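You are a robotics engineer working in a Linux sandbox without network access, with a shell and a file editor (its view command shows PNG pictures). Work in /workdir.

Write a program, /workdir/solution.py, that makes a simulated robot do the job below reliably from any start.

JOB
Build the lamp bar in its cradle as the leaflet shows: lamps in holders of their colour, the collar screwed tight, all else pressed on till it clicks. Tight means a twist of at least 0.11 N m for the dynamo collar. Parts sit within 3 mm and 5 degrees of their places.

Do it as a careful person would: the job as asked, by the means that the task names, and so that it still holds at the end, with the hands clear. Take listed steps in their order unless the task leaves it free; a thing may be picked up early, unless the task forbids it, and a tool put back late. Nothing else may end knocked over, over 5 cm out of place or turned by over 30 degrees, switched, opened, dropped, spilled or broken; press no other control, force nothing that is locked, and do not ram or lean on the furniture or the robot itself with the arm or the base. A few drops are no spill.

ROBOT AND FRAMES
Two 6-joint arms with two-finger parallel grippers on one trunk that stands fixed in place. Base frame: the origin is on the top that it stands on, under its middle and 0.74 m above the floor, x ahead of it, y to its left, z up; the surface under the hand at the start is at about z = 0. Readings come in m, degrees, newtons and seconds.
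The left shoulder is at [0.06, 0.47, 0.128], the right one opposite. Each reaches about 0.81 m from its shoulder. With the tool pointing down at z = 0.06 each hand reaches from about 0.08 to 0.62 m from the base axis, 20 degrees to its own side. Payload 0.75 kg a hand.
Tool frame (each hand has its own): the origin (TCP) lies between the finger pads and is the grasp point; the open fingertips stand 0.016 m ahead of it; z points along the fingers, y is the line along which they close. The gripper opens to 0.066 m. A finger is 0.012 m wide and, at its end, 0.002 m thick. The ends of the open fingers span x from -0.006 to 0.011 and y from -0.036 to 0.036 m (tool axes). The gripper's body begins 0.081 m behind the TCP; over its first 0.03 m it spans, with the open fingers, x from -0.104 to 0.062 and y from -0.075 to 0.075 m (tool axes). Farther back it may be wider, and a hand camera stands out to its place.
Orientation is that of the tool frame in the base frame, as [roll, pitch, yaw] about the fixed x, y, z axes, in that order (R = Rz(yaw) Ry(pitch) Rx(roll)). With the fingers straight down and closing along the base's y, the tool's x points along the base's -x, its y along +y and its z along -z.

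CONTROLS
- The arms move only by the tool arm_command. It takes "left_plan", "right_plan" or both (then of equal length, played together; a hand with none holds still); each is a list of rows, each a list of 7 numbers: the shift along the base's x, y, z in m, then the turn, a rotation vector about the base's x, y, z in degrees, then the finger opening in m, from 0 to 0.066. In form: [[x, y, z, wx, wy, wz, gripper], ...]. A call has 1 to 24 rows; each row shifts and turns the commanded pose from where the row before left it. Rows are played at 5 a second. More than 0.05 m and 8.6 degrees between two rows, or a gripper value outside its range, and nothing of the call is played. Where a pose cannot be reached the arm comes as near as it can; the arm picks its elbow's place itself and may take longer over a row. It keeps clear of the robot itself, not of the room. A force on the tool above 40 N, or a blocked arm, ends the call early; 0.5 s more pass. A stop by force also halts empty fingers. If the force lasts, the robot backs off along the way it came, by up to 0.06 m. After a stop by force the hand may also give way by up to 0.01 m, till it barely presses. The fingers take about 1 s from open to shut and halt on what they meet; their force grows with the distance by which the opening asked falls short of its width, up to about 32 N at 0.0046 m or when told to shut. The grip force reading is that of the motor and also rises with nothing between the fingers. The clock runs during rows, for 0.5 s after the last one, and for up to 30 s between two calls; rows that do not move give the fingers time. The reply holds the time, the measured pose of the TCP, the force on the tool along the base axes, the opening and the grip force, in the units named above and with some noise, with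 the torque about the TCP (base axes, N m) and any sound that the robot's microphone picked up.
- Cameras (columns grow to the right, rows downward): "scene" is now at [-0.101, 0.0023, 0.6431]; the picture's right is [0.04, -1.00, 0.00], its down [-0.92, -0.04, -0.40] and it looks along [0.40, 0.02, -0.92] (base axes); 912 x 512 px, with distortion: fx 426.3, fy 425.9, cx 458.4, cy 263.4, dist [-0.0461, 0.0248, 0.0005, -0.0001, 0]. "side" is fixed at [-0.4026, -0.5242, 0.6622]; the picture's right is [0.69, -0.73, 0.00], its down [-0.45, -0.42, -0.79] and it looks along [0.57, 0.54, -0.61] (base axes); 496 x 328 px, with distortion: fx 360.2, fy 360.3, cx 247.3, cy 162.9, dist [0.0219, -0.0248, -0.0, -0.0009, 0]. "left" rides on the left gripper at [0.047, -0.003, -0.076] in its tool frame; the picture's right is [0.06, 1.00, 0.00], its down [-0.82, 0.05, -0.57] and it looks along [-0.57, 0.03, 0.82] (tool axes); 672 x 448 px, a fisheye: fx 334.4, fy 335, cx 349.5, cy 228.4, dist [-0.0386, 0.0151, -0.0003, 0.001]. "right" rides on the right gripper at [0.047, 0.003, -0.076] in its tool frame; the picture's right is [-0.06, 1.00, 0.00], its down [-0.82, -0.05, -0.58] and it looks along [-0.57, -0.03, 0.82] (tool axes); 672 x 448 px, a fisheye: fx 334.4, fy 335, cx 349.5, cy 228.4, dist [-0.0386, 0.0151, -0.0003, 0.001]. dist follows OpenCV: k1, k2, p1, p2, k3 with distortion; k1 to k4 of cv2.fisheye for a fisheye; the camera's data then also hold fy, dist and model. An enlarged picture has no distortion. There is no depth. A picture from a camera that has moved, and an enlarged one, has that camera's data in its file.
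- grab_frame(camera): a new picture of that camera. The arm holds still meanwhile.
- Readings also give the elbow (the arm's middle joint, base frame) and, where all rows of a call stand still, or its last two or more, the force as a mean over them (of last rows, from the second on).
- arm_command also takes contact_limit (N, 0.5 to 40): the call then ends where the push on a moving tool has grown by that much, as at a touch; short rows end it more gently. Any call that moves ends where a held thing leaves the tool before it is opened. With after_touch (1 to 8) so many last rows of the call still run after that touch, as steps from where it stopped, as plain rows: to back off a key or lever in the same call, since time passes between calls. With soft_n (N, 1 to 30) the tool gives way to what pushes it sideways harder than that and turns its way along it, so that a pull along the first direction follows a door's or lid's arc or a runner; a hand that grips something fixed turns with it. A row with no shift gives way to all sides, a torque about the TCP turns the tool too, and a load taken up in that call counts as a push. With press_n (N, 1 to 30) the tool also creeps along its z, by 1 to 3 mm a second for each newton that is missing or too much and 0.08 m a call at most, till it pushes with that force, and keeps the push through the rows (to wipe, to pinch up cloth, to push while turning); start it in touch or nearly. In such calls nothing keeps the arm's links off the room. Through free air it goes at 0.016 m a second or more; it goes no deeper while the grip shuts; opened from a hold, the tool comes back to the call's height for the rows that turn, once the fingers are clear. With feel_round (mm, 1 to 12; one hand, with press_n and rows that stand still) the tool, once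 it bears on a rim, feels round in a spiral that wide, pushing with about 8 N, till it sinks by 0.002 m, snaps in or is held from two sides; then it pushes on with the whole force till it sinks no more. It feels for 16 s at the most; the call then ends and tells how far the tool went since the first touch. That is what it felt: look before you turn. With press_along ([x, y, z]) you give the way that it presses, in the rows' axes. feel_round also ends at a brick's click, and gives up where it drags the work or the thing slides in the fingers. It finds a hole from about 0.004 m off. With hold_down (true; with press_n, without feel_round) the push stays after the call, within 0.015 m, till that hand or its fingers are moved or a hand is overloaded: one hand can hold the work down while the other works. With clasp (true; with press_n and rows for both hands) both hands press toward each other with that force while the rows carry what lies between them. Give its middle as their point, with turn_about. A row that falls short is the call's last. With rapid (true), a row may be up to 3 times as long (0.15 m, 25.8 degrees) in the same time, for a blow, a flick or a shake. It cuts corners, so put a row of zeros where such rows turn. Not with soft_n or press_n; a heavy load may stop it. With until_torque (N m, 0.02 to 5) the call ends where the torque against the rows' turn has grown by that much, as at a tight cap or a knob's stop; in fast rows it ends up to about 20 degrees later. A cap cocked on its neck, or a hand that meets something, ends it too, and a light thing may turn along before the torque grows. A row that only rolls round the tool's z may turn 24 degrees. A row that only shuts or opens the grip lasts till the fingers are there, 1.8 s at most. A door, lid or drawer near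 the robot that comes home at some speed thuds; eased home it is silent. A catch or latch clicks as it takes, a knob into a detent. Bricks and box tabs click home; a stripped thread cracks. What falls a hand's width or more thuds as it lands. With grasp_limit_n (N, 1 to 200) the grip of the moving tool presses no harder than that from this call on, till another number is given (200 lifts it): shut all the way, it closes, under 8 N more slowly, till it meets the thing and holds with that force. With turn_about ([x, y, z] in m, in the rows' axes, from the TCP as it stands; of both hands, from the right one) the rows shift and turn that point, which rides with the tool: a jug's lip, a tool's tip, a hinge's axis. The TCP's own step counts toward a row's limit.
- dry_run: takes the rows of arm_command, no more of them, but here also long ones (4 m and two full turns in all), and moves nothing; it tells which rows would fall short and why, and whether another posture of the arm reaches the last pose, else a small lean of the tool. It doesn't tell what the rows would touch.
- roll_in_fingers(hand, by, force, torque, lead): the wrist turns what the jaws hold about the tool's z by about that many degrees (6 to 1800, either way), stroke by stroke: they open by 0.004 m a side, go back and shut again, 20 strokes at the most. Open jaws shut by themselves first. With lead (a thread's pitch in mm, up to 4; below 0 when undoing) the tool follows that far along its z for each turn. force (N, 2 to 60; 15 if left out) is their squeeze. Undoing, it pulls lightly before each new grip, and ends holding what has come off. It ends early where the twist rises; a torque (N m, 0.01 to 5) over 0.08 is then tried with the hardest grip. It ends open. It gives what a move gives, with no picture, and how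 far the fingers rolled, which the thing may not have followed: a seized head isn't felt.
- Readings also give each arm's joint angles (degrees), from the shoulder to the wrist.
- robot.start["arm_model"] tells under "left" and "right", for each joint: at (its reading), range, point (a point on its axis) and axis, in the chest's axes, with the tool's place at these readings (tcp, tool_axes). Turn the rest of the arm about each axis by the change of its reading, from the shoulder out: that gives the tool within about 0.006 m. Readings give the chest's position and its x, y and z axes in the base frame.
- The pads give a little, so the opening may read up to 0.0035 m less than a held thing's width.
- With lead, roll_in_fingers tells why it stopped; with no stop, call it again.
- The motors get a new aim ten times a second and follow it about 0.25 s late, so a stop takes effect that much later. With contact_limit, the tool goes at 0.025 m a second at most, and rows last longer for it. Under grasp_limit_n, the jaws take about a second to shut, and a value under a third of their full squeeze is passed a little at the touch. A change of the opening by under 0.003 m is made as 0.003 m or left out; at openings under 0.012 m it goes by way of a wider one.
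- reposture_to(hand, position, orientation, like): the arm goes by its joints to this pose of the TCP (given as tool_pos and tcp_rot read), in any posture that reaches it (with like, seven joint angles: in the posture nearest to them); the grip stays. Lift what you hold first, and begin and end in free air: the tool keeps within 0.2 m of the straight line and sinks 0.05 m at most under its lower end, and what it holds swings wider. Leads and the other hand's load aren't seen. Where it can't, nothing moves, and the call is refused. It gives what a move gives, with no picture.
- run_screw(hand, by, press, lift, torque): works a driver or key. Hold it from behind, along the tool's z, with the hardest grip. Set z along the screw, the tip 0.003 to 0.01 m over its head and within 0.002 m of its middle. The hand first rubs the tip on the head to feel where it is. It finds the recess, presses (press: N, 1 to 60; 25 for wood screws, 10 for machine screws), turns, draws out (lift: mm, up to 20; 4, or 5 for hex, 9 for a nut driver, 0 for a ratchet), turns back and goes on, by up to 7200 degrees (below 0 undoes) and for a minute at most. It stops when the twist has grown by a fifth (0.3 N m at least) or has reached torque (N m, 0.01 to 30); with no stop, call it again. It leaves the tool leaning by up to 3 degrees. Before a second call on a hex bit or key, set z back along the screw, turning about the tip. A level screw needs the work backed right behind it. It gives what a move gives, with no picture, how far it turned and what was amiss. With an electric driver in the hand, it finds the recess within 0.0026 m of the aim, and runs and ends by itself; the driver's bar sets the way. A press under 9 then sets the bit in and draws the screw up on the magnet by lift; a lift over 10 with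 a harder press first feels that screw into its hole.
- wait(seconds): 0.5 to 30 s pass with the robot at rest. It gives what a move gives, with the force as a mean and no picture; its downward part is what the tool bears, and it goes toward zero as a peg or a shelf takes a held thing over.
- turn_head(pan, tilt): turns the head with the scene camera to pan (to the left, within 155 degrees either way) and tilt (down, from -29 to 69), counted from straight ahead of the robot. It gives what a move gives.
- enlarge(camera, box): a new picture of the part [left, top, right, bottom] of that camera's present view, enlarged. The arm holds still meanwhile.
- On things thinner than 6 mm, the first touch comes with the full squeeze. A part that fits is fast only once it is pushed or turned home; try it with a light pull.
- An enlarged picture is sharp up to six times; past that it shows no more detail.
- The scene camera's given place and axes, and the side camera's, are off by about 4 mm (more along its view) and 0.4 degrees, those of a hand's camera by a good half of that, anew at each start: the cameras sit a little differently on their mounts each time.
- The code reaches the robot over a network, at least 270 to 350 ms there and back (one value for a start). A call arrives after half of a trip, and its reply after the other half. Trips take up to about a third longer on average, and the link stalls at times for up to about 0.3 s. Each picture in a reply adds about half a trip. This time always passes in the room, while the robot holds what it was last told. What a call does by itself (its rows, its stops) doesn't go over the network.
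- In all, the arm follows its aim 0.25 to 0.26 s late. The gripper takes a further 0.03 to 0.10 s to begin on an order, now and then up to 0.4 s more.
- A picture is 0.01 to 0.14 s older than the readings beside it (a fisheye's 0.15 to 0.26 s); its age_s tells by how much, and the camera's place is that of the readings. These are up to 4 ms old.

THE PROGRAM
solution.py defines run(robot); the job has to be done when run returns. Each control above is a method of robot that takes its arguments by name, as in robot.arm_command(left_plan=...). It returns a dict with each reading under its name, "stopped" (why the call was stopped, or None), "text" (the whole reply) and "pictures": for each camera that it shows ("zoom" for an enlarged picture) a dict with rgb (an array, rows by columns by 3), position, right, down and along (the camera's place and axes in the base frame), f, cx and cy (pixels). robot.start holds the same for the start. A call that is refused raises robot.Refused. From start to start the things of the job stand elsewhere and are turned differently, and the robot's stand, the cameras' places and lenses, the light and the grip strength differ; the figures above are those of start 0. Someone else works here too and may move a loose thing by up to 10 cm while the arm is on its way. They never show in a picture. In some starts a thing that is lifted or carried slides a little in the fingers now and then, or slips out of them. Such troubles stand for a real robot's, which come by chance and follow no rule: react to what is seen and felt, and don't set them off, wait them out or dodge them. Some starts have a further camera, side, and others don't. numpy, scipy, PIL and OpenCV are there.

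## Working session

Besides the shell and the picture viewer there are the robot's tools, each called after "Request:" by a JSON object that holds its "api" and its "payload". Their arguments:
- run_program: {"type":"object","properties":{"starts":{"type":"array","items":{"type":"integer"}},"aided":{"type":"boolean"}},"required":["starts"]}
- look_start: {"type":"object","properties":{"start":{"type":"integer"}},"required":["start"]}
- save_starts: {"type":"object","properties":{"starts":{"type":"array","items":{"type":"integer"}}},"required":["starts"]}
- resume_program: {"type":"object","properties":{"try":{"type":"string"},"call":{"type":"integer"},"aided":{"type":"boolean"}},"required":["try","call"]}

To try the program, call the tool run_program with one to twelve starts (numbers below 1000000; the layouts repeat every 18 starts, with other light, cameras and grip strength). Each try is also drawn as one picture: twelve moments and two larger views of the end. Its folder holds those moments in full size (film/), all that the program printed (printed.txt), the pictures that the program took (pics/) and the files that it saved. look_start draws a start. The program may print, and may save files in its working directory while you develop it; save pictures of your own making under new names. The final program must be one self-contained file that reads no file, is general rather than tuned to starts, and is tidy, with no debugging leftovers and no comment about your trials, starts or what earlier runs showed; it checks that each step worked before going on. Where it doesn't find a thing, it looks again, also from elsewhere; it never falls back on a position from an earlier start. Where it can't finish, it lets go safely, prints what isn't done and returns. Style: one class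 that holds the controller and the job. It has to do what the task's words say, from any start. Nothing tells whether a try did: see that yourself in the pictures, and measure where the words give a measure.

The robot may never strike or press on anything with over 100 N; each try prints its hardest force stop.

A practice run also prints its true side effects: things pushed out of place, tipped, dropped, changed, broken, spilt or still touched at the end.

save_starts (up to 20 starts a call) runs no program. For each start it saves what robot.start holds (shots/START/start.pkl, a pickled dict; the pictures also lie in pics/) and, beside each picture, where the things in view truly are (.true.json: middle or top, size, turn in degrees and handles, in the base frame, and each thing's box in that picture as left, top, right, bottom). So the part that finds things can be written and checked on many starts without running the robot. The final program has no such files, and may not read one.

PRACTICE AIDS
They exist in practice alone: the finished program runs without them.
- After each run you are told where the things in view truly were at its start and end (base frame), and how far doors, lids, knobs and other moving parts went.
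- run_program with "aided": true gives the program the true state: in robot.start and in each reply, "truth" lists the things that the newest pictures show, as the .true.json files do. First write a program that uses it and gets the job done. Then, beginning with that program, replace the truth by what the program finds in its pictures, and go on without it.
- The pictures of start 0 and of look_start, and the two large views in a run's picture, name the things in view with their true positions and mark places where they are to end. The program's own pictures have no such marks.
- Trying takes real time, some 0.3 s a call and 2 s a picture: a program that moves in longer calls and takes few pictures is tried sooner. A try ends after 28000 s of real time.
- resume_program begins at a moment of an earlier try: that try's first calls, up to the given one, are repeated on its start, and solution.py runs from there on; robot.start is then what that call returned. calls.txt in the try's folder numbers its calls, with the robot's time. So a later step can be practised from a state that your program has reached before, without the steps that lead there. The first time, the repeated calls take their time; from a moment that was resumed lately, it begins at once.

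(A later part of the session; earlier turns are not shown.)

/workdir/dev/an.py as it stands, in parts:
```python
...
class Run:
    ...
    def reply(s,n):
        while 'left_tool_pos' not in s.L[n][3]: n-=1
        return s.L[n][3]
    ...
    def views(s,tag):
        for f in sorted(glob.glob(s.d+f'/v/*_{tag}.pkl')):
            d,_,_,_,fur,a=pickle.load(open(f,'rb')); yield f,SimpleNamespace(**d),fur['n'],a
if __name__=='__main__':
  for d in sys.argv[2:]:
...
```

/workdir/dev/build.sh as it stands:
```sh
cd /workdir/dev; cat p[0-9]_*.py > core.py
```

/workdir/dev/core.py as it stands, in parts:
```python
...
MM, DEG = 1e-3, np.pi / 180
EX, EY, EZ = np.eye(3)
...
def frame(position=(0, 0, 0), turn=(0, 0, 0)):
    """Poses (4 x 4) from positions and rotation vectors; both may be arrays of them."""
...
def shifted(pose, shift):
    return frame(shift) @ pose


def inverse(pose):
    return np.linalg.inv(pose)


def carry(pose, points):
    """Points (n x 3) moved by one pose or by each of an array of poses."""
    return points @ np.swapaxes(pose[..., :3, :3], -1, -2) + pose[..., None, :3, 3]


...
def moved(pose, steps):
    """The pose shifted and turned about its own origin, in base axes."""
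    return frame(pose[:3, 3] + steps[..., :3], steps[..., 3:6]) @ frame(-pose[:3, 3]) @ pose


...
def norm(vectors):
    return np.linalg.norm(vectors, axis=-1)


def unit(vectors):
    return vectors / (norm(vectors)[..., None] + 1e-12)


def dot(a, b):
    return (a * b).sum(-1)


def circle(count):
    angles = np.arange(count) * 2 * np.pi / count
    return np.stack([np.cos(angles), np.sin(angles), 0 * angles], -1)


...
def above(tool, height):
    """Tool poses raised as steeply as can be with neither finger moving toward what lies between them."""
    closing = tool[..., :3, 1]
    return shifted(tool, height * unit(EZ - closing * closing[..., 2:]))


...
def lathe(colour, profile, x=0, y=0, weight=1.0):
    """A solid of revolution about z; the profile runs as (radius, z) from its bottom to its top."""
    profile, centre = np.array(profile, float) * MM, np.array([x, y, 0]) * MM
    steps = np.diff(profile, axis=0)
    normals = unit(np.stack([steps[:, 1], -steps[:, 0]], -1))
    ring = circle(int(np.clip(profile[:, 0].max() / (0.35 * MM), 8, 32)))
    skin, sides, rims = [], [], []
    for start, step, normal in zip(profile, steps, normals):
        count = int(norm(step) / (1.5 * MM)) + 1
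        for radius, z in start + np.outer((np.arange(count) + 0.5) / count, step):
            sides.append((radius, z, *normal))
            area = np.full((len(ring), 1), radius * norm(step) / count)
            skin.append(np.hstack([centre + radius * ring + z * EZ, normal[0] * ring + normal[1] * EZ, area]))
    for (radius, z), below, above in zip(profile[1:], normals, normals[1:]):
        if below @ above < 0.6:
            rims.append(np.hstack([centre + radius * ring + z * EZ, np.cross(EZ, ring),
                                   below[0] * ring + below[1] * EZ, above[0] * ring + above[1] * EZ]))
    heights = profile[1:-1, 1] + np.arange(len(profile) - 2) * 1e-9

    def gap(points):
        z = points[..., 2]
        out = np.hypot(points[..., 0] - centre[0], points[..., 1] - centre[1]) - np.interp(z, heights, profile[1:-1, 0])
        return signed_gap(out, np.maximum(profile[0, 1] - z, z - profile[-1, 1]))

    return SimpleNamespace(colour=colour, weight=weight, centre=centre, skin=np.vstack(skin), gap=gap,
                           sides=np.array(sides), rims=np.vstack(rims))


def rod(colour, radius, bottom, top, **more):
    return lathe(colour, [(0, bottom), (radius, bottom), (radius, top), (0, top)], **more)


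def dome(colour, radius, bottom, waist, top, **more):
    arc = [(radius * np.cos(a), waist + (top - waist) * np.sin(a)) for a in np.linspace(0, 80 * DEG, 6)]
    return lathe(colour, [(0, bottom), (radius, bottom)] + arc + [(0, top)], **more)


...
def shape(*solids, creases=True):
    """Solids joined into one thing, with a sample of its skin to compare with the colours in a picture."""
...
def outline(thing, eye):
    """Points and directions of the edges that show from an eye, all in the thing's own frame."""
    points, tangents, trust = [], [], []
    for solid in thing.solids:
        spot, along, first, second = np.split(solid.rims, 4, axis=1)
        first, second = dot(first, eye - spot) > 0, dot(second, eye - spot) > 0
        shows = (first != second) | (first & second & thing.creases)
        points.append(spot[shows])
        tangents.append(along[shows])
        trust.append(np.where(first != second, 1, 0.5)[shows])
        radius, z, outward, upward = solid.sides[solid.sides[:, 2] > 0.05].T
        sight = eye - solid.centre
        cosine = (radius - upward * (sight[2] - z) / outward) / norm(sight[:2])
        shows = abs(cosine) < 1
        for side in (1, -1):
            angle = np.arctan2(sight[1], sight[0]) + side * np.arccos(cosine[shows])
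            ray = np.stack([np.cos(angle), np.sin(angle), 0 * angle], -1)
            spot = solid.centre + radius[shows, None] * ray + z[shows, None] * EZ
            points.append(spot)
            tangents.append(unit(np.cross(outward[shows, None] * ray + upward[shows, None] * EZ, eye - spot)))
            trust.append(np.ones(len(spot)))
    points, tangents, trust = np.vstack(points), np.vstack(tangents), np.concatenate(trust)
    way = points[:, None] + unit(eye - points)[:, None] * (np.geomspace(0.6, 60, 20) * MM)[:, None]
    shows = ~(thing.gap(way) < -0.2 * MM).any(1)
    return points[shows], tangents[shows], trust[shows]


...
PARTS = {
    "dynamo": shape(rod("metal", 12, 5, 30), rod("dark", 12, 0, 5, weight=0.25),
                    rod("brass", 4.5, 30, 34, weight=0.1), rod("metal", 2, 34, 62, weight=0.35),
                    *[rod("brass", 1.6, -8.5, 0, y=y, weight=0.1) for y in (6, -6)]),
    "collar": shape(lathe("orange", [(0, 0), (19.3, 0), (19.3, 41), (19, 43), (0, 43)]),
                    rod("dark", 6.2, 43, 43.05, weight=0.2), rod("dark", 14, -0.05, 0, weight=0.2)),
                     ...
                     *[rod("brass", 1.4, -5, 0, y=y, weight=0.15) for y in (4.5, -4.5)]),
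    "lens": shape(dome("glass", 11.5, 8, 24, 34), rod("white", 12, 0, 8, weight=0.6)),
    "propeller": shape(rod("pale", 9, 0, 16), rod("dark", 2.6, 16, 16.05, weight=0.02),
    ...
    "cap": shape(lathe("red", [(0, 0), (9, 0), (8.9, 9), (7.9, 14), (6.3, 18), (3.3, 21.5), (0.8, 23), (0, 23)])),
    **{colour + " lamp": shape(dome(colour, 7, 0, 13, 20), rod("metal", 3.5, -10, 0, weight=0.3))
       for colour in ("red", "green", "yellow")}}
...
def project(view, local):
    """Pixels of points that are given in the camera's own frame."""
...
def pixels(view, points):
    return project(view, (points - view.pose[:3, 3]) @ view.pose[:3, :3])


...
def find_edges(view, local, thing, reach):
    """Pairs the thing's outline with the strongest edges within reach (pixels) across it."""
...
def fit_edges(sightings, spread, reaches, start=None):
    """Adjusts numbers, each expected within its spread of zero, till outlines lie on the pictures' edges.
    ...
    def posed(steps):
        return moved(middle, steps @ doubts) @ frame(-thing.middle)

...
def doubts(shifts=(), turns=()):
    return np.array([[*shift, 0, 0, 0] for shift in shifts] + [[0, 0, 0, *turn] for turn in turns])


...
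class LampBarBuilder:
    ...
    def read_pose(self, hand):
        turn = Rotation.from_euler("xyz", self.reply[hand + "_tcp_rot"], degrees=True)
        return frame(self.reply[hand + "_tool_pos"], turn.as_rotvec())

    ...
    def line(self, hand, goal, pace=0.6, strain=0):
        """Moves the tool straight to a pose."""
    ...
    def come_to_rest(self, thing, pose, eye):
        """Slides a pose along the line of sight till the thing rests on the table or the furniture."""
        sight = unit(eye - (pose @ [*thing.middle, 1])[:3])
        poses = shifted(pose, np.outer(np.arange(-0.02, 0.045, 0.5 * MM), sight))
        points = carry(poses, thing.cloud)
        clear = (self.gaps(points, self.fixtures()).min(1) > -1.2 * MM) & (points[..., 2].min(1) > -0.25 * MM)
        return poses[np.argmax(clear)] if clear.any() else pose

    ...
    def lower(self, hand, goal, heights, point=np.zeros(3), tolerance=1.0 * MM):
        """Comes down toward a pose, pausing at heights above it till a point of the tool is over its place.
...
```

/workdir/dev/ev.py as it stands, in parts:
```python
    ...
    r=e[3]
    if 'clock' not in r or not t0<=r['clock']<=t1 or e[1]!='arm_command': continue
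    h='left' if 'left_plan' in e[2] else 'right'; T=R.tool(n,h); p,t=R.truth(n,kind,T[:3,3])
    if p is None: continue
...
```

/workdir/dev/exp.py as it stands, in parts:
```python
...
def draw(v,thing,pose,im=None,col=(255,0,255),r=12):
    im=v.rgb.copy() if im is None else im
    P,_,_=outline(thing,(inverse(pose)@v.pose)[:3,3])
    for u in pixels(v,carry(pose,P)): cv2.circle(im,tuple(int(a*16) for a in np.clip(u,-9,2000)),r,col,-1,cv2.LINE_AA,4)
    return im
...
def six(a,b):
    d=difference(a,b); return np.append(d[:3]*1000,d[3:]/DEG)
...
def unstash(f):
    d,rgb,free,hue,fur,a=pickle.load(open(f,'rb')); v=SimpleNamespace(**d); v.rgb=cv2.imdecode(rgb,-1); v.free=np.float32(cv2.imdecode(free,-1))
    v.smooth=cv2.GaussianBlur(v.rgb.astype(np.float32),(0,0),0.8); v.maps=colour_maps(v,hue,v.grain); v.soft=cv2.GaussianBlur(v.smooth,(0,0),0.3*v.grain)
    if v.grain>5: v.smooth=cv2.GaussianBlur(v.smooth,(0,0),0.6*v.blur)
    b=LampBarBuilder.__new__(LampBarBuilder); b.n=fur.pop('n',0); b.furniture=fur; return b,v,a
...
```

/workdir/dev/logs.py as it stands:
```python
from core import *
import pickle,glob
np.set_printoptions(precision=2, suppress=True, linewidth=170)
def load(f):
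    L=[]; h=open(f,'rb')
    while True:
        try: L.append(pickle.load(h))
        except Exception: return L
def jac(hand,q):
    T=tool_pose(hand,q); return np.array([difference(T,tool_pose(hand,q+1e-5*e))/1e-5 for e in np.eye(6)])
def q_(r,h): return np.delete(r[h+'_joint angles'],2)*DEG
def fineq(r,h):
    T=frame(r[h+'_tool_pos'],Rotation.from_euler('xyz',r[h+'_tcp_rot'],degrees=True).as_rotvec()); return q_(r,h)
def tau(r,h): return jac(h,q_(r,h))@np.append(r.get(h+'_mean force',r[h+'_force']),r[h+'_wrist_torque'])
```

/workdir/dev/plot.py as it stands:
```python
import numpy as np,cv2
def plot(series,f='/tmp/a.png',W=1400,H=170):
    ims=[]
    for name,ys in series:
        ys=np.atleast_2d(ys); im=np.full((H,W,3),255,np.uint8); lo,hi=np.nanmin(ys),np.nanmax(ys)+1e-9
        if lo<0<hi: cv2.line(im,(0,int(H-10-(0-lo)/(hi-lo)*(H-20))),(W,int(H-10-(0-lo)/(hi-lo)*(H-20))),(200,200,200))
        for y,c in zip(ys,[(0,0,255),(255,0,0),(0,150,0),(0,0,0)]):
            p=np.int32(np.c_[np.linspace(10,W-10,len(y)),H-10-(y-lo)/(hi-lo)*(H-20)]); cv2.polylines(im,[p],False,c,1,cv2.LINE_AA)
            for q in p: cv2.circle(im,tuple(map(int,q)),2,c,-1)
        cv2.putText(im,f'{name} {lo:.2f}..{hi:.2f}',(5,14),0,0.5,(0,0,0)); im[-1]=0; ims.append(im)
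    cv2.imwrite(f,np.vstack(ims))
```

```bash
cd /workdir/runs/031_start0; grep -v -E "^  [0-9]+ (bear|lower|camera)" trace.txt | cut -c1-200 | grep -v found | sed -n '1,3p;22,200p'
```

```text
  137 == cap [243.5  -2.9   9.1] right 1.587 lean 90 cam top [ 63.6 -92.2   9. ]
  #17 sight right cap [-1.5 -1.4  0.7 -0.   0.   0.5] 1.91
  148 down [-1.6  0.  -0.1] [0.  1.1 1.7]
  222 == collar [ 328.2 -234.    -0.2] right 0.454 lean 0 cam top False
  #25 sight right collar [-0.8 -0.3  1.6  0.   0.   0. ] 1.41
  235 down [-1.4 -0.1  0.2] [0.7 1.4 1.1]
  238 shut 36.6 [-1.5  1.4  0.2]
  239 bring 0.218 [76.9 35.8 68.   3.2 74.8  2.6]
  #26 hold right collar [-1.2 -0.8 -0.5  0.   0.   0. ] 1.22 1.36 [-0.88  0.53 -2.43  0.86 -0.23 -0.  ]
  #28 seat [-1.27 -0.59 -0.74 -0.03 -0.36 -0.08] 0.59
  242 try 0 0 [ 0.4  0.9 -0. ]
  328 rolled 228.0 228.0 None [175.3  37.   42.4] 
  415 rolled 303.0 531.0 None [176.2  36.   44.2] 
  502 rolled 303.0 834.0 None [175.9  34.6  43.9] 
  591 rolled 303.0 1137.0 None [166.1  37.8  35.3] 
  634 rolled 0.0 1137.0 the twist at the wrist rose to the torque asked for [179.   36.5  71.6] 
CHECKPOINT s02 168
  637 == blinker [ 216.7 -120.5   12.7] right 1.903 lean 60 cam side False
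  #29 sight right blinker [ 2.8 -0.4  1.4  1.  -0.7 -0.7] 1.87
  650 down [-0.3 -0.6 -0.7] [1.  1.2 2.6]
  652 shut 16.6 [-0.3 -0.8 -0.6]
  654 bring 0.725 [  56.3   50.7   65.5   51.2  100.2 -129.7]
  #30 hold right blinker [ 0.2 -0.  -4.1  0.   0.   0. ] 0.34 0.0 [0. 0. 0. 0. 0. 0.]
  661 bring 0.725 [  56.3   50.3   65.4   51.3  100.5 -129.4]
  #32 hold right blinker [ 0.3  0.2 -3.8  0.   0.   0. ] 0.27 0.57 [-1.29  0.13 -5.37 -0.12 22.46  0.12]
  664 bring inf [ 90.9  28.5  91.9 -37.9  66.  110.6]
blinker: the blinker cannot be fitted as it is held
  #34 hold right blinker [2.2 2.8 6.1 0.  0.  0. ] 1.23 1.63 [  2.95   3.68   7.27 -11.29  11.24   0.07]
  689 == blinker [  58.1 -103.6    6.6] right 4.098 lean 52 cam top False
  #38 sight right blinker [ 1.1 -2.4 -1.2  0.1 -0.1 -0.4] 1.67
  705 down [-0.4  0.4 -1.5] [2.9 1.9 9.2]
  707 shut 16.6 [-2.   1.4 -1.5]
  708 bring 0.962 [57.6 46.5 68.2 45.8 95.3 51.2]
  #39 hold right blinker [ 0.1  0.8 -0.   0.   0.   0. ] 1.45 1.45 [-0.98  0.51 -3.35 -0.   -1.63 -0.01]
  #41 seat [-0.32 -0.44 -0.56  0.08  0.78  0.38] 0.43
  717 try 0 0 [-1. -0. -0.]
  730 seated [ 0.   0.5 -1.1  0.1 -0.  -0.1] [-1. -0. -0.]
CHECKPOINT s03 225
  733 == red lamp [388.4 -19.4   7. ] right 1.536 lean 45 cam side False
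  #42 sight right red lamp [ 0.1 -1.1 -1.2 -0.   0.   3.4] 1.61
  746 down [-0.2 -0.4  0.7] [-0.5  1.3  2.7]
  748 shut 12.9 [-0.7 -0.6  0.2]
  750 bring 0.401 [ 81.5  43.9  68.6 -10.2  22.   17.4]
  #43 hold right red lamp [-0.7 -0.2 -1.2  0.   0.   0. ] 1.52 1.55 [-0.54  0.65 -1.48 -1.94  0.5  -0.  ]
  #45 seat [-2.36 -0.75 -0.49 -0.15 -0.04  0.23] 0.5
  755 try 0 0 [ 0.3  1.  -0. ]
  #46 hold right red lamp [-0.3  0.1  0.1  0.   0.   0. ] 1.53 1.59 [ 0.22  1.83 -0.72 -1.5   0.4   0.  ]
  768 try 2.2 0 [ 0.3  1.  -0. ]
  794 seated [ 0.8  2.5  0.  -2.7  1.1  0.1] [ 0.3  1.  -0. ]
CHECKPOINT s04 267
  798 == green lamp [393.1  22.9   6.9] left 1.125 lean 60 cam top False
  #48 sight left green lamp [-0.1 -0.4  0.7  0.   0.  -1.2] 1.63
  810 down [ 0.2  0.8 -1.6] [-1.1  0.   4.3]
  813 shut 12.9 [-1.2  0.4 -2.4]
  814 bring inf [102.8  18.2 128.7 -60.9  72.5 -34.6]
green lamp: the green lamp cannot be fitted as it is held
  #49 hold left green lamp [0.2 0.1 0.  0.  0.  0. ] 1.55 1.53 [-0.51  1.39  0.9   1.25  0.58 -0.  ]
  832 == green lamp [64.3 94.4  7. ] left 1.4 lean 45 cam top False
  #51 sight left green lamp [-3.9  1.5 -1.1  0.   0.   0.5] 1.52
  843 down [ 0.2  0.7 -2.1] [-0.3  8.1 12.3]
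  845 shut 12.9 [-2.9  0.6 -2.2]
  846 bring 0.219 [56.9 31.5 92.7 20.4 98.  22.7]
  #52 hold left green lamp [ 0.6 -0.6 -0.3  0.   0.   0. ] 0.97 0.84 [ 1.84 -1.09 -0.42 -0.52 -0.88 -0.01]
  #54 seat [-0.7   1.15  0.7  -0.07  0.09 -0.43] 0.35
  856 try 0 0 [-0.8  0.5 -0. ]
  864 seated [ 0.4 -0.3  2.1 -0.1 -0.1  0.2] [-0.8  0.5 -0. ]
CHECKPOINT s05 309
  868 == yellow lamp [383.6 220.1   6.9] left 1.26 lean 105 cam top [ 60.  171.5   7. ]
  #55 sight left yellow lamp [-1.5 -0.5  0.3 -0.  -0.   1.9] 1.64
  881 down [-0.8  0.9  0.4] [ 1.5 -0.3  2.3]
  884 shut 12.9 [-0.9  1.3  0.5]
  #56 hold left yellow lamp [-0.1  0.1 -0.   0.   0.   0. ] 1.26 1.41 [-0.01 -1.28 -2.71 -5.19 -0.03  0.03]
  898 == yellow lamp [ 59.4 173.1   7. ] left 1.574 lean 45 cam top False
yellow lamp: no clear way for the arm
  905 == yellow lamp [ 59.4 173.1   7. ] left 1.801 lean 45 cam top False
  #58 sight left yellow lamp [1.5 1.7 0.2 0.  0.  2.2] 1.55
  916 down [ 0.4  1.2 -0.7] [-1.2  1.7  5.8]
  918 shut 12.6 [ 1.1  0.9 -0.7]
  920 bring 0.238 [ 59.5  36.8  82.7  22.4 101.7  26.5]
  #59 hold left yellow lamp [-1.1  0.6  0.4  0.   0.   0. ] 1.14 0.97 [0. 0. 0. 0. 0. 0.]
  #61 seat [-1.82  1.18  0.65  0.03 -0.46 -0.14] 0.4
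  926 try 0 0 [-0.8  0.5 -0. ]
  936 seated [ 0.4 -0.9  1.2 -0.2  0.1 -0. ] [-0.8  0.5 -0. ]
CHECKPOINT s06 353
  939 == yellow lamp [314.4 314.9  11.8] left 1.799 lean 105 cam top [ 60.  171.5   7. ]
  #62 sight left yellow lamp [ -0.3   1.3   2.3 -17.3  -7.8  -7.6] 1.67
  943 == yellow lamp [313.  315.8  16.9] left 4.393 lean 60 cam side False
  #63 sight left yellow lamp [-0.  -1.7  1.6 -3.  -1.   4.4] 1.65
  955 down [0.8 0.7 1.1] [1.4 1.  2. ]
  958 shut 12.9 [1.5 0.4 1.5]
  959 bring 2.172 [  57.7   51.9   62.5   58.2   90.6 -117.7]
  #64 hold left yellow lamp [ 0.1 -0.3 -0.7  0.   0.   0. ] 1.25 1.41 [-2.41 -0.88 -0.55  1.59 -5.11 -0.  ]
  #66 seat [-1.56 -0.68 -0.45 -0.48 -0.38 -0.11] 0.4
  968 try 0 0 [-0.9 -0.3 -0. ]
  #67 hold left yellow lamp [-0.2  0.3  1.6  0.   0.   0. ] 1.23 1.33 [-7.36 -2.42  1.89 -1.86  6.16 -0.01]
  980 try 2.2 0 [-0.9 -0.3 -0. ]
  #69 hold left yellow lamp [-0.   0.1  0.   0.   0.   0. ] 1.22 1.45 [-7.52 -2.71 -0.59 -0.04  0.13  0.  ]
  990 try -2.2 0 [-0.9 -0.3 -0. ]
  #71 hold left yellow lamp [ 0.  -0.  -0.3  0.   0.   0. ] 1.42 1.31 [-3.36 -1.12  0.47 -3.06  9.89 -0.04]
  1003 try 4.4 0 [-0.9 -0.3 -0. ]
  #73 hold left yellow lamp [ 0.  -0.2  0.3  0.   0.   0. ] 1.38 1.3 [-3.89 -1.39  0.85 -3.   10.1  -0.03]
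  1014 try -4.4 0 [-0.9 -0.3 -0. ]
  #75 hold left yellow lamp [-0.1  0.2  0.2  0.   0.   0. ] 1.44 1.36 [-4.5  -1.5   0.69 -2.89  9.45  0.02]
  1026 try 1 1.8 [-0.9 -0.3 -0. ]
yellow lamp: the yellow lamp slipped out of the fingers
Not fitted: yellow lamp, green lamp, red lamp, lens, lens, lens, lens, lens, lens, propeller, cap
```

```bash
cd /workdir/dev; cat > t14.py <<'E'
from an import *
R=Run('031_start1'); ims=[]
for i in (123,143):
    b,v,a=unstash(glob.glob(R.d+f'/v/{i}_seat.pkl')[0]); r=R.reply(b.n)
    print(b.n,r['clock'],r['left_joint angles'],r['left_tcp_rot'],r['left_tool_pos'],six(v.read,R.b.read_pose('left')@R.b.mount['left']) if not setattr(R.b,'reply',r) else 0)
    print([ (t['centre'],t['tilt']) for t in R.L[b.n][3]['truth'] if t['name']=='red lamp'])
    im=draw(v,FURNITURE['bar'],b.furniture['bar'],r=12); ims.append(im)
cv2.imwrite('/tmp/a.png',np.hstack(ims)[...,::-1])
E
python t14.py
```

```text
658 1330.2 [57.2, -13.8, 0.0, 157.7, 28.2, -24.2, -16.2] [-175.2, 58.3, 141.6] [0.2706, 0.2147, 0.0864] [-0.44 -0.16  1.27 -0.08  0.22 -0.12]
[([0.27, 0.201, 0.035], 0), ([0.27, -0.129, 0.034], 1)]
776 1494.0 [57.3, -14.1, 0.0, 157.3, 28.5, -23.6, -16.9] [-175.6, 58.4, 140.8] [0.2705, 0.2127, 0.0889] [ 0.63 -0.62  0.72 -0.04 -0.02 -0.15]
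[([0.269, 0.203, 0.045], 1), ([0.271, -0.127, 0.034], 2)]
```

View /tmp/a.png

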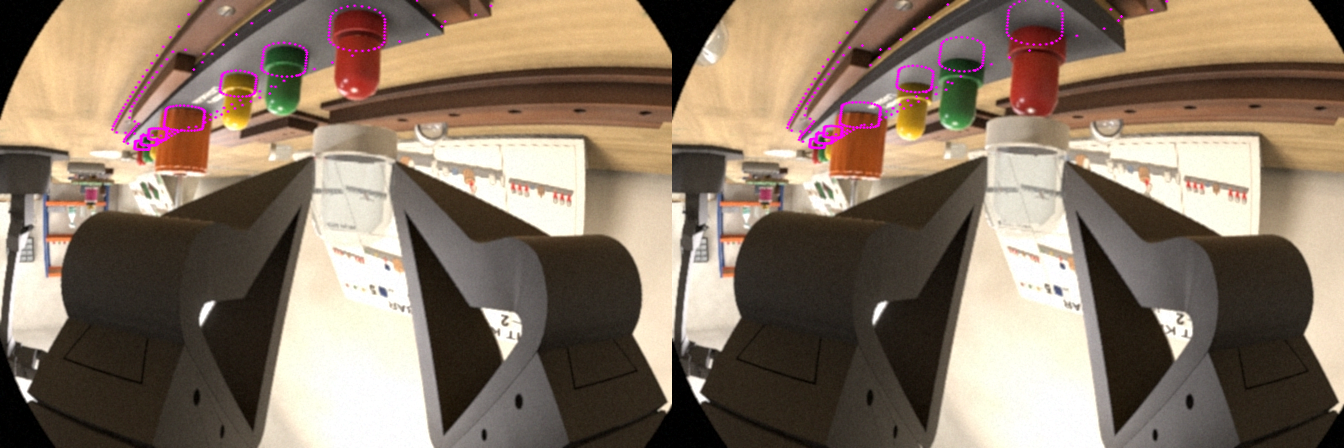

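```bash
cd /workdir/dev; cat > t15.py <<'E'
from an import *
for d in ('031_start1','031_start0'):
  R=Run(d); out=[]
  for tag in 'hold','seat','sight','wide':
    for f,v,n,a in R.views(tag):
        if v.camera=='scene': continue
        R.b.reply=R.reply(n); T=R.b.read_pose(v.camera); P=v.read@inverse(R.b.mount[v.camera]) if tag in('seat','wide') else None
        d6=(v.read[:3,3]-(T@R.b.mount[v.camera])[:3,3])*1000
        m=n
        while R.L[m][1]!='arm_command': m-=1
        rows=np.array(R.L[m][2].get('left_plan') or R.L[m][2].get('right_plan'))
        out.append((m,tag,len(rows),(rows[-1,:3]*1000).round(0),d6.round(1)))
  for o in sorted(out,key=lambda o:o[0])[:34]: print(*o)
E
python t15.py
```

```text
60 sight 15 [-14. -26. -15.] [-0.8 -1.4 -0.4]
60 wide 15 [-14. -26. -15.] [-0.7 -1.3 -0.3]
71 hold 8 [ -2.  -2. -41.] [-0.7 -0.2 -0.9]
71 seat 8 [ -2.  -2. -41.] [-1.  -0.4 -1.3]
85 sight 20 [  0.   0. -41.] [ 0.1  0.4 -1.3]
85 wide 20 [  0.   0. -41.] [ 0.2  0.5 -1.1]
93 hold 16 [-11.  26. -30.] [0.2 1.3 0.1]
93 seat 16 [-11.  26. -30.] [0.3 1.4 0.1]
135 sight 19 [ -1.  -0. -41.] [ 0.1  0.9 -1.9]
135 wide 19 [ -1.  -0. -41.] [ 0.2  1.  -1.8]
145 hold 12 [ -1.  -3. -39.] [-0.1  0.7 -1.6]
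154 sight 2 [  0.  -0. -40.] [-1.8  0.2 -1.5]
154 wide 2 [  0.  -0. -40.] [-1.7  0.3 -1.3]
164 hold 16 [ -1.   0. -41.] [ 0.1 -0.1 -0.2]
164 seat 16 [ -1.   0. -41.] [-0.  -0.4 -0.6]
177 sight 13 [ -5.  -2. -13.] [ 0.   0.6 -0.9]
177 wide 13 [ -5.  -2. -13.] [ 0.   0.5 -0.8]
185 hold 21 [  0.   0. -28.] [ 0.1 -0.7  0.1]
185 seat 21 [  0.   0. -28.] [-0.1 -0.4 -0.2]
200 sight 10 [ -5.  -1. -39.] [ 0.1  0.  -1.4]
200 wide 10 [ -5.  -1. -39.] [ 0.2  0.  -1.3]
210 hold 11 [  0.  -0. -40.] [-0.6 -0.2 -0.7]
221 sight 6 [-34.   6. -12.] [-1.1  0.7 -0.3]
221 wide 6 [-34.   6. -12.] [-1.   0.6 -0.2]
230 hold 7 [ -1.  -2. -42.] [-0.7 -0.2 -0.9]
230 seat 7 [ -1.  -2. -42.] [-0.8 -0.1 -1.2]
243 sight 4 [ -0.   1. -27.] [ 0.3  0.1 -0.9]
243 wide 4 [ -0.   1. -27.] [ 0.4 -0.  -0.8]
253 hold 4 [ -1.  -2. -42.] [-0.6  0.2 -1. ]
253 seat 4 [ -1.  -2. -42.] [-0.8  0.5 -1.8]
267 sight 16 [-12.  28. -21.] [-0.6 -0.  -0. ]
267 wide 16 [-12.  28. -21.] [-0.6 -0.1 -0. ]
276 hold 5 [ -0.   0. -42.] [-0.4  0.4 -1.4]
284 sight 13 [ -2.  -0. -39.] [-0.2  0.6 -1. ]
59 sight 14 [-31.  19. -18.] [-0.4 -0.  -0.4]
59 wide 14 [-31.  19. -18.] [-0.4 -0.  -0.4]
72 sight 12 [-29. -16. -20.] [-0.1  0.6 -0.8]
72 wide 12 [-29. -16. -20.] [-0.1  0.3 -0.5]
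76 sight 15 [-22.  11. -21.] [-1.5 -0.6 -0.8]
76 wide 15 [-22.  11. -21.] [-1.4 -0.6 -0.7]
80 sight 9 [  0.  -1. -41.] [ 0.4 -1.2 -1. ]
80 wide 9 [  0.  -1. -41.] [ 0.5 -1.1 -0.9]
90 hold 24 [  2.   0. -26.] [-1.  -0.3 -0.5]
90 seat 24 [  2.   0. -26.] [-1.2 -0.4 -1.4]
106 sight 19 [ -3.  -3. -41.] [-0.5  0.3 -1.8]
106 wide 19 [ -3.  -3. -41.] [-0.5  0.3 -1.7]
114 hold 11 [ -1.  -1. -28.] [-0.9 -0.4 -2.1]
114 seat 11 [ -1.  -1. -28.] [-0.9 -0.5 -2. ]
170 sight 13 [  0.  -0. -42.] [ 0.5 -0.3 -1.3]
170 wide 13 [  0.  -0. -42.] [ 0.5 -0.3 -1.3]
179 hold 4 [-3.  2. -1.] [-0.4 -0.8  0.6]
182 hold 1 [ 5. -1.  6.] [-0.6 -1.   0.1]
188 hold 1 [-11.  -6. -19.] [-0.7  0.3 -0.4]
201 sight 5 [-21.   1.  -9.] [-0.3 -0.8 -0.9]
201 wide 5 [-21.   1.  -9.] [-0.3 -0.9 -0.9]
210 hold 6 [  5.   3. -20.] [ 0.1  0.6 -0.9]
210 seat 6 [  5.   3. -20.] [ 0.3  0.8 -1. ]
227 sight 9 [ -0.  -1. -42.] [-0.3 -1.4 -1.4]
227 wide 9 [ -0.  -1. -42.] [-0.2 -1.2 -1. ]
235 hold 23 [  0.   0. -42.] [-0.6 -0.  -0. ]
235 seat 23 [  0.   0. -42.] [-0.6 -0.1 -0.5]
246 hold 2 [ 1. -1. 15.] [-0.8 -0.   0.2]
269 sight 13 [-21. -27. -20.] [ 0.1 -0.1 -0.6]
269 wide 13 [-21. -27. -20.] [ 0.2 -0.2 -0.4]
279 hold 13 [  1.   0. -39.] [-0.3  0.2 -0.2]
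289 sight 18 [-11.  30. -22.] [ 0.4  1.7 -0.8]
289 wide 18 [-11.  30. -22.] [ 0.5  0.8 -0.5]
298 hold 13 [ -0.  -0. -41.] [-0.5  0.9 -1.1]
```

```bash
cd /workdir/dev; cat > t16.py <<'E'
from an import *
ims=[]
for d,i in (('031_start1',120),('031_start1',167),('031_start1',121),('031_start1',48),('031_start1',34),('031_start1',179)):
    b,v,a=unstash(glob.glob(f'/workdir/runs/{d}/v/{i:03d}_*.pkl')[0]); k,pose=a[:2]; th=PARTS[k]
    H,W=v.rgb.shape[:2]; im=draw(v,th,pose,r=16); u=pixels(v,(pose@[*th.middle,1])[:3]); r=int(v.grain*24)
    print(k,v.rgb.shape,v.grain,v.blur)
    ims.append(cv2.resize(cv2.getRectSubPix(im,(2*r,2*r),tuple(map(float,u))),(520,520),interpolation=cv2.INTER_CUBIC))
cv2.imwrite('/tmp/a.png',np.vstack([np.hstack(ims[:3]),np.hstack(ims[3:])])[...,::-1])
E
python t16.py
```

```text
lens (672, 672, 3) 8.242965707467562 1.6485931414935124
lens (672, 672, 3) 7.916196077367948 1.5832392154735895
lens (672, 672, 3) 8.719771099857233 1.7439542199714466Traceback (most recent call last):
  File "/workdir/dev/t16.py", line 4, in <module>
    b,v,a=unstash(glob.glob(f'/workdir/runs/{d}/v/{i:03d}_*.pkl')[0]); k,pose=a[:2]; th=PARTS[k]
                                                                       ^^^^^^
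ValueError: not enough values to unpack (expected 2, got 1)
```

View /tmp/a.png

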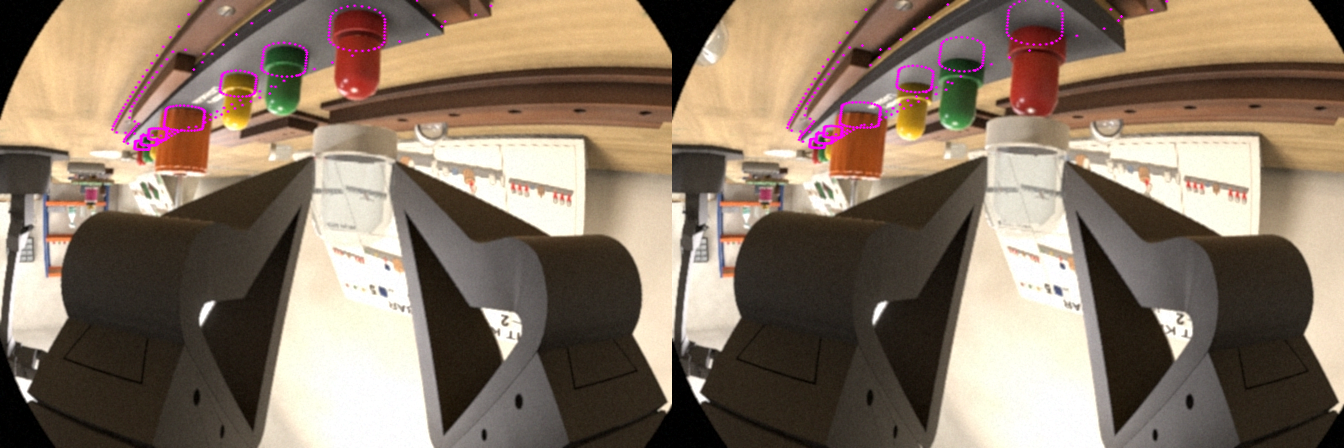

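```bash
cd /workdir/dev; sed -i "s/_\*.pkl')\[0\])/_[sh]*.pkl')[0])/" t16.py; python t16.py
```

```text
lens (672, 672, 3) 8.242965707467562 1.6485931414935124
lens (672, 672, 3) 7.916196077367948 1.5832392154735895
lens (672, 672, 3) 8.719771099857233 1.7439542199714466
yellow lamp (672, 672, 3) 9.542633630811057 1.9085267261622114
red lamp (672, 672, 3) 8.737547042122578 1.7475094084245157
cap (672, 672, 3) 8.662149910074074 1.7324299820148148
```

View /tmp/a.png

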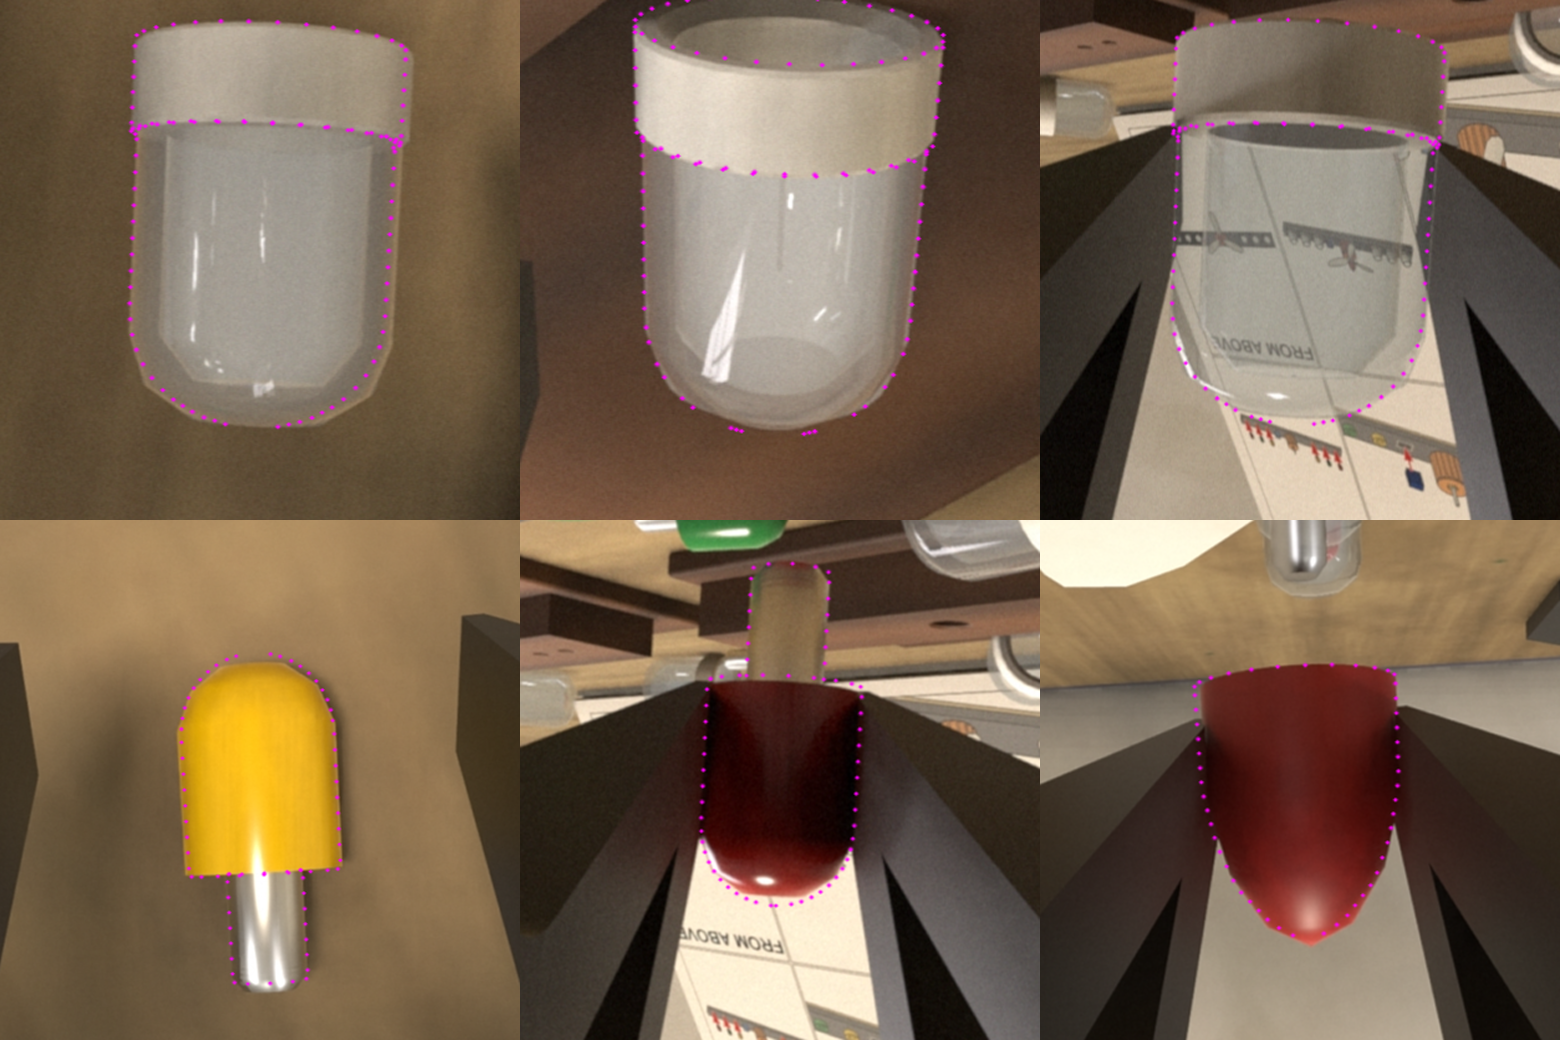

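```bash
cd /workdir/dev; python - <<'E'
s=open('p2_shapes.py').read()
s=s.replace("""    for (radius, z), below, above in zip(profile[1:], normals, normals[1:]):
        if below @ above < 0.6:
            rims.append(np.hstack([centre + radius * ring + z * EZ, np.cross(EZ, ring),
                                   below[0] * ring + below[1] * EZ, above[0] * ring + above[1] * EZ]))
""","""    for (radius, z), lower, upper in zip(profile[1:], normals, normals[1:]):
        rims.append(np.hstack([centre + radius * ring + z * EZ, np.cross(EZ, ring),
                               lower[0] * ring + lower[1] * EZ, upper[0] * ring + upper[1] * EZ]))
""")
s=s.replace("""        first, second = dot(first, eye - spot) > 0, dot(second, eye - spot) > 0
        shows = (first != second) | (first & second & thing.creases)
""","""        sharp = thing.creases & (dot(first, second) < 0.3)
        first, second = dot(first, eye - spot) > 0, dot(second, eye - spot) > 0
        shows = (first != second) | (first & second & sharp)
""")
open('p2_shapes.py','w').write(s)
E
sh build.sh
cat > prof.py <<'E'
"""prof.py kind: silhouette points of all sight views, in (r,z)"""
from an import *
import core
def gather(kind,tags=('sight',),runs='03[1-9]*'):
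    V=[]
    for tag in tags:
      for f in sorted(glob.glob(f'/workdir/runs/{runs}/v/*_{tag}.pkl')):
        a=pickle.load(open(f,'rb'))[5]
        if kind in a[0] and a[3]>(1.3 if kind!='dynamo' else 1) and len(V)<24:
            b,v,a=unstash(f); v.maps={a[0].split()[0]:0}; v.soft=None; V.append((f,b,v,a))
    return V
def study(kind,V,th,zs=0.5):
    pts=[]; dz=[]
    for f,b,v,a in V:
        k,pose=a[:2]; ax=pose[:3,2]; lying=abs(ax[2])<0.7
        low=carry(pose,th.hull)[:,2].min()
        if low>4.5*MM: continue
        pose=b.come_to_rest(th,pose,v.pose[:3,3]) if 0 else pose
        s=unit(v.pose[:3,3]-pose[:3,3]); pose=shifted(pose,-low*s/s[2])
        D=doubts(np.diag([2,2,zs])*MM,[3*DEG*EZ,0.5*DEG*unit(np.cross(EZ,ax)) if lying else 0.3*DEG*EX])
        mid=pose@frame(th.middle); posed=lambda st:moved(mid,st@D)@frame(-th.middle)
        st=fit_edges(lambda st:[(v,inverse(v.pose)@posed(st),th)],np.ones(len(D)),(6,4,3,2,2))[0]; P=posed(st); dz.append(carry(P,th.hull)[:,2].min()*1000)
        local=inverse(v.pose)@P; e=find_edges(v,local,th,4*v.blur); u=project(v,carry(local,e.points))
        eye=inverse(local)[:3,3]; d=norm(e.points-eye)
        # move each point across the outline, in the plane facing the eye
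        du=e.spots-u; shift=(np.column_stack([du/v.focal,0*d])*carry(local,e.points)[:,2:])@local[:3,:3]; Q=e.points+shift
        pts+=[(np.hypot(*q[:2])*1000,q[2]*1000,w) for q,w in zip(Q,e.weight)]
    print(kind,len(dz),'dz',np.round(dz,1),'mean %.2f'%np.median(dz)); return np.array(pts)
def plot(pts,th,S=26):
    z0,z1=np.floor(th.hull[:,2].min()*1000)-2,np.ceil(th.hull[:,2].max()*1000)+2; R=int(norm(th.hull[:,:2]).max()*1000)+3; S=min(S,int(1000/(z1-z0)))
    im=np.full((int((z1-z0)*S),R*S,3),255,np.uint8); f=lambda r,z:(int(r*S*16),int((z1-z)*S*16))
    for r in range(R): cv2.line(im,f(r,z0),f(r,z1),(170,)*3 if r%5==0 else (228,)*3,1,8,4)
    for z in range(int(z0),int(z1)):
        cv2.line(im,f(0,z),f(R,z),(170,)*3 if z%5==0 else (228,)*3,1,8,4)
        if z%5==0: cv2.putText(im,str(z),(2,int((z1-z)*S)-2),0,0.45,(0,0,0))
    for r,z,w in pts:
        if w>0.45: cv2.circle(im,f(r,z),20,(255,0,0) if w>0.55 else (0,160,0),-1,cv2.LINE_AA,4)
    for s in th.solids:
        for r,z in s.sides[:,:2]*1000: cv2.circle(im,f(r,z),36,(0,0,255),-1,cv2.LINE_AA,4)
    return cv2.copyMakeBorder(im,0,1010-im.shape[0],0,10,cv2.BORDER_CONSTANT,value=(255,255,255))
if __name__=='__main__':
    ims=[]
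    for kind in sys.argv[1:]:
        th=PARTS['red lamp' if kind=='lamp' else kind]; ims.append(plot(study(kind,gather(kind),th),th))
    cv2.imwrite('/tmp/a.png',np.hstack(ims))
E
python - <<'E'
s=open('p2_shapes.py').read()
s=s.replace('''shape(dome("glass", 11.5, 8, 24, 34), rod("white", 12, 0, 8, weight=0.6))''','''shape(lathe("glass", [(0, 8), (11.9, 8), (11.9, 26), (10, 30.5), (5.5, 33.5), (0, 34)]),
                  rod("white", 12.3, 0, 8, weight=0.6))''')
s=s.replace('''shape(dome(colour, 7, 0, 13, 20), rod("metal", 3.5, -10, 0, weight=0.3))''','''shape(lathe(colour, [(0, 0), (7, 0), (7, 13), (5.8, 16.5), (3, 18.7), (0, 19)]),
                               lathe("metal", [(0, -11), (2.4, -11), (3.3, -10), (3.3, 0), (0, 0)], weight=0.3))''')
open('p2_shapes.py','w').write(s)
E
sh build.sh; export OMP_NUM_THREADS=1 OPENBLAS_NUM_THREADS=1; timeout 550 python prof.py lamp lens cap dynamo collar
```

```text
lamp 22 dz [ 0.2 -0.2  0.8 -0.9  0.1  0.  -0.1  0.7 -0.4  1.  -0.1  1.   1.1  0.1 -0.1  0.6  0.5 -0.4  0.1 -0.3 -0.1  0.3] mean 0.11
lens 8 dz [ 1.2 -0.1 -0.3  0.7  1.2  0.6 -0.  -0.6] mean 0.30
cap 2 dz [0.2 0.1] mean 0.16
dynamo 5 dz [ 0.4  1.2  0.3 -0.2  0.5] mean 0.44
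collar 3 dz [1.1 0.9 0.1] mean 0.86
```

View /tmp/a.png

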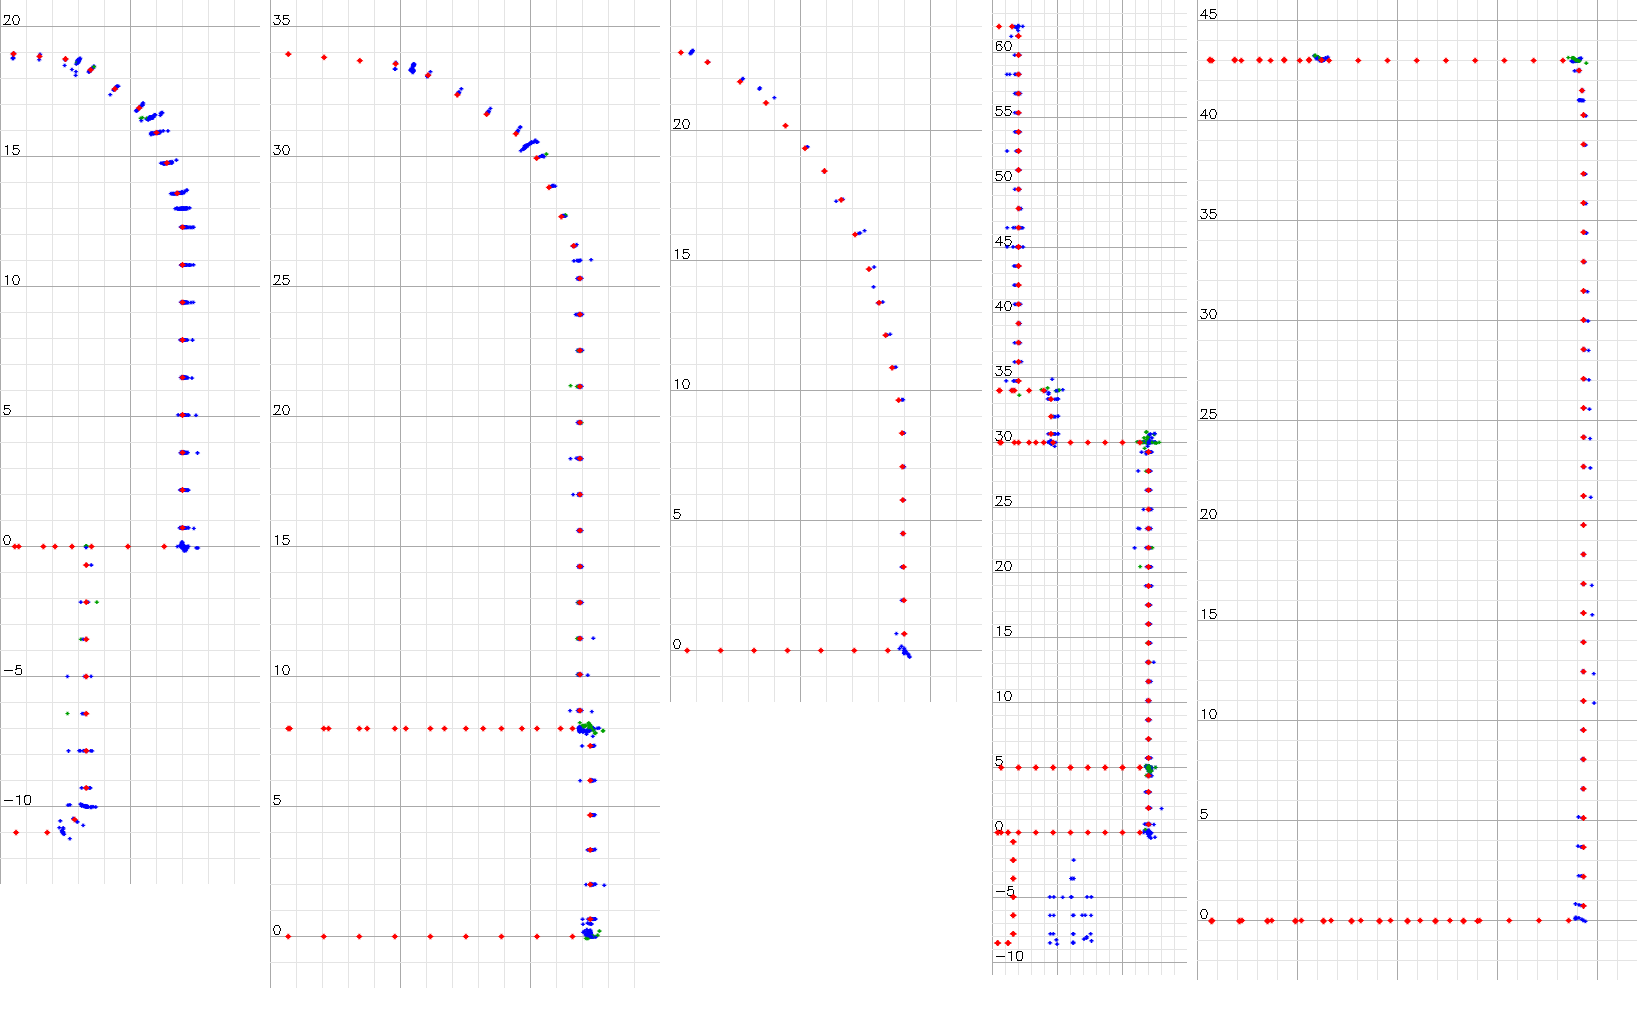

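```bash
cd /workdir/dev; cat > t17.py <<'E'
from an import *
ims=[]
for d,i in (('031_start1',32),('031_start1',21),('031_start0',41),('031_start1',36),('031_start1',177),('031_start1',56)):
    b,v,a=unstash(glob.glob(f'/workdir/runs/{d}/v/{i:03d}_[sh]*.pkl')[0]); ims.append(v.rgb)
cv2.imwrite('/tmp/a.png',np.vstack([np.hstack(ims[:2]),np.hstack(ims[2:4]),np.hstack(ims[4:])])[...,::-1])
E
python t17.py
```

```text
(no output)
```

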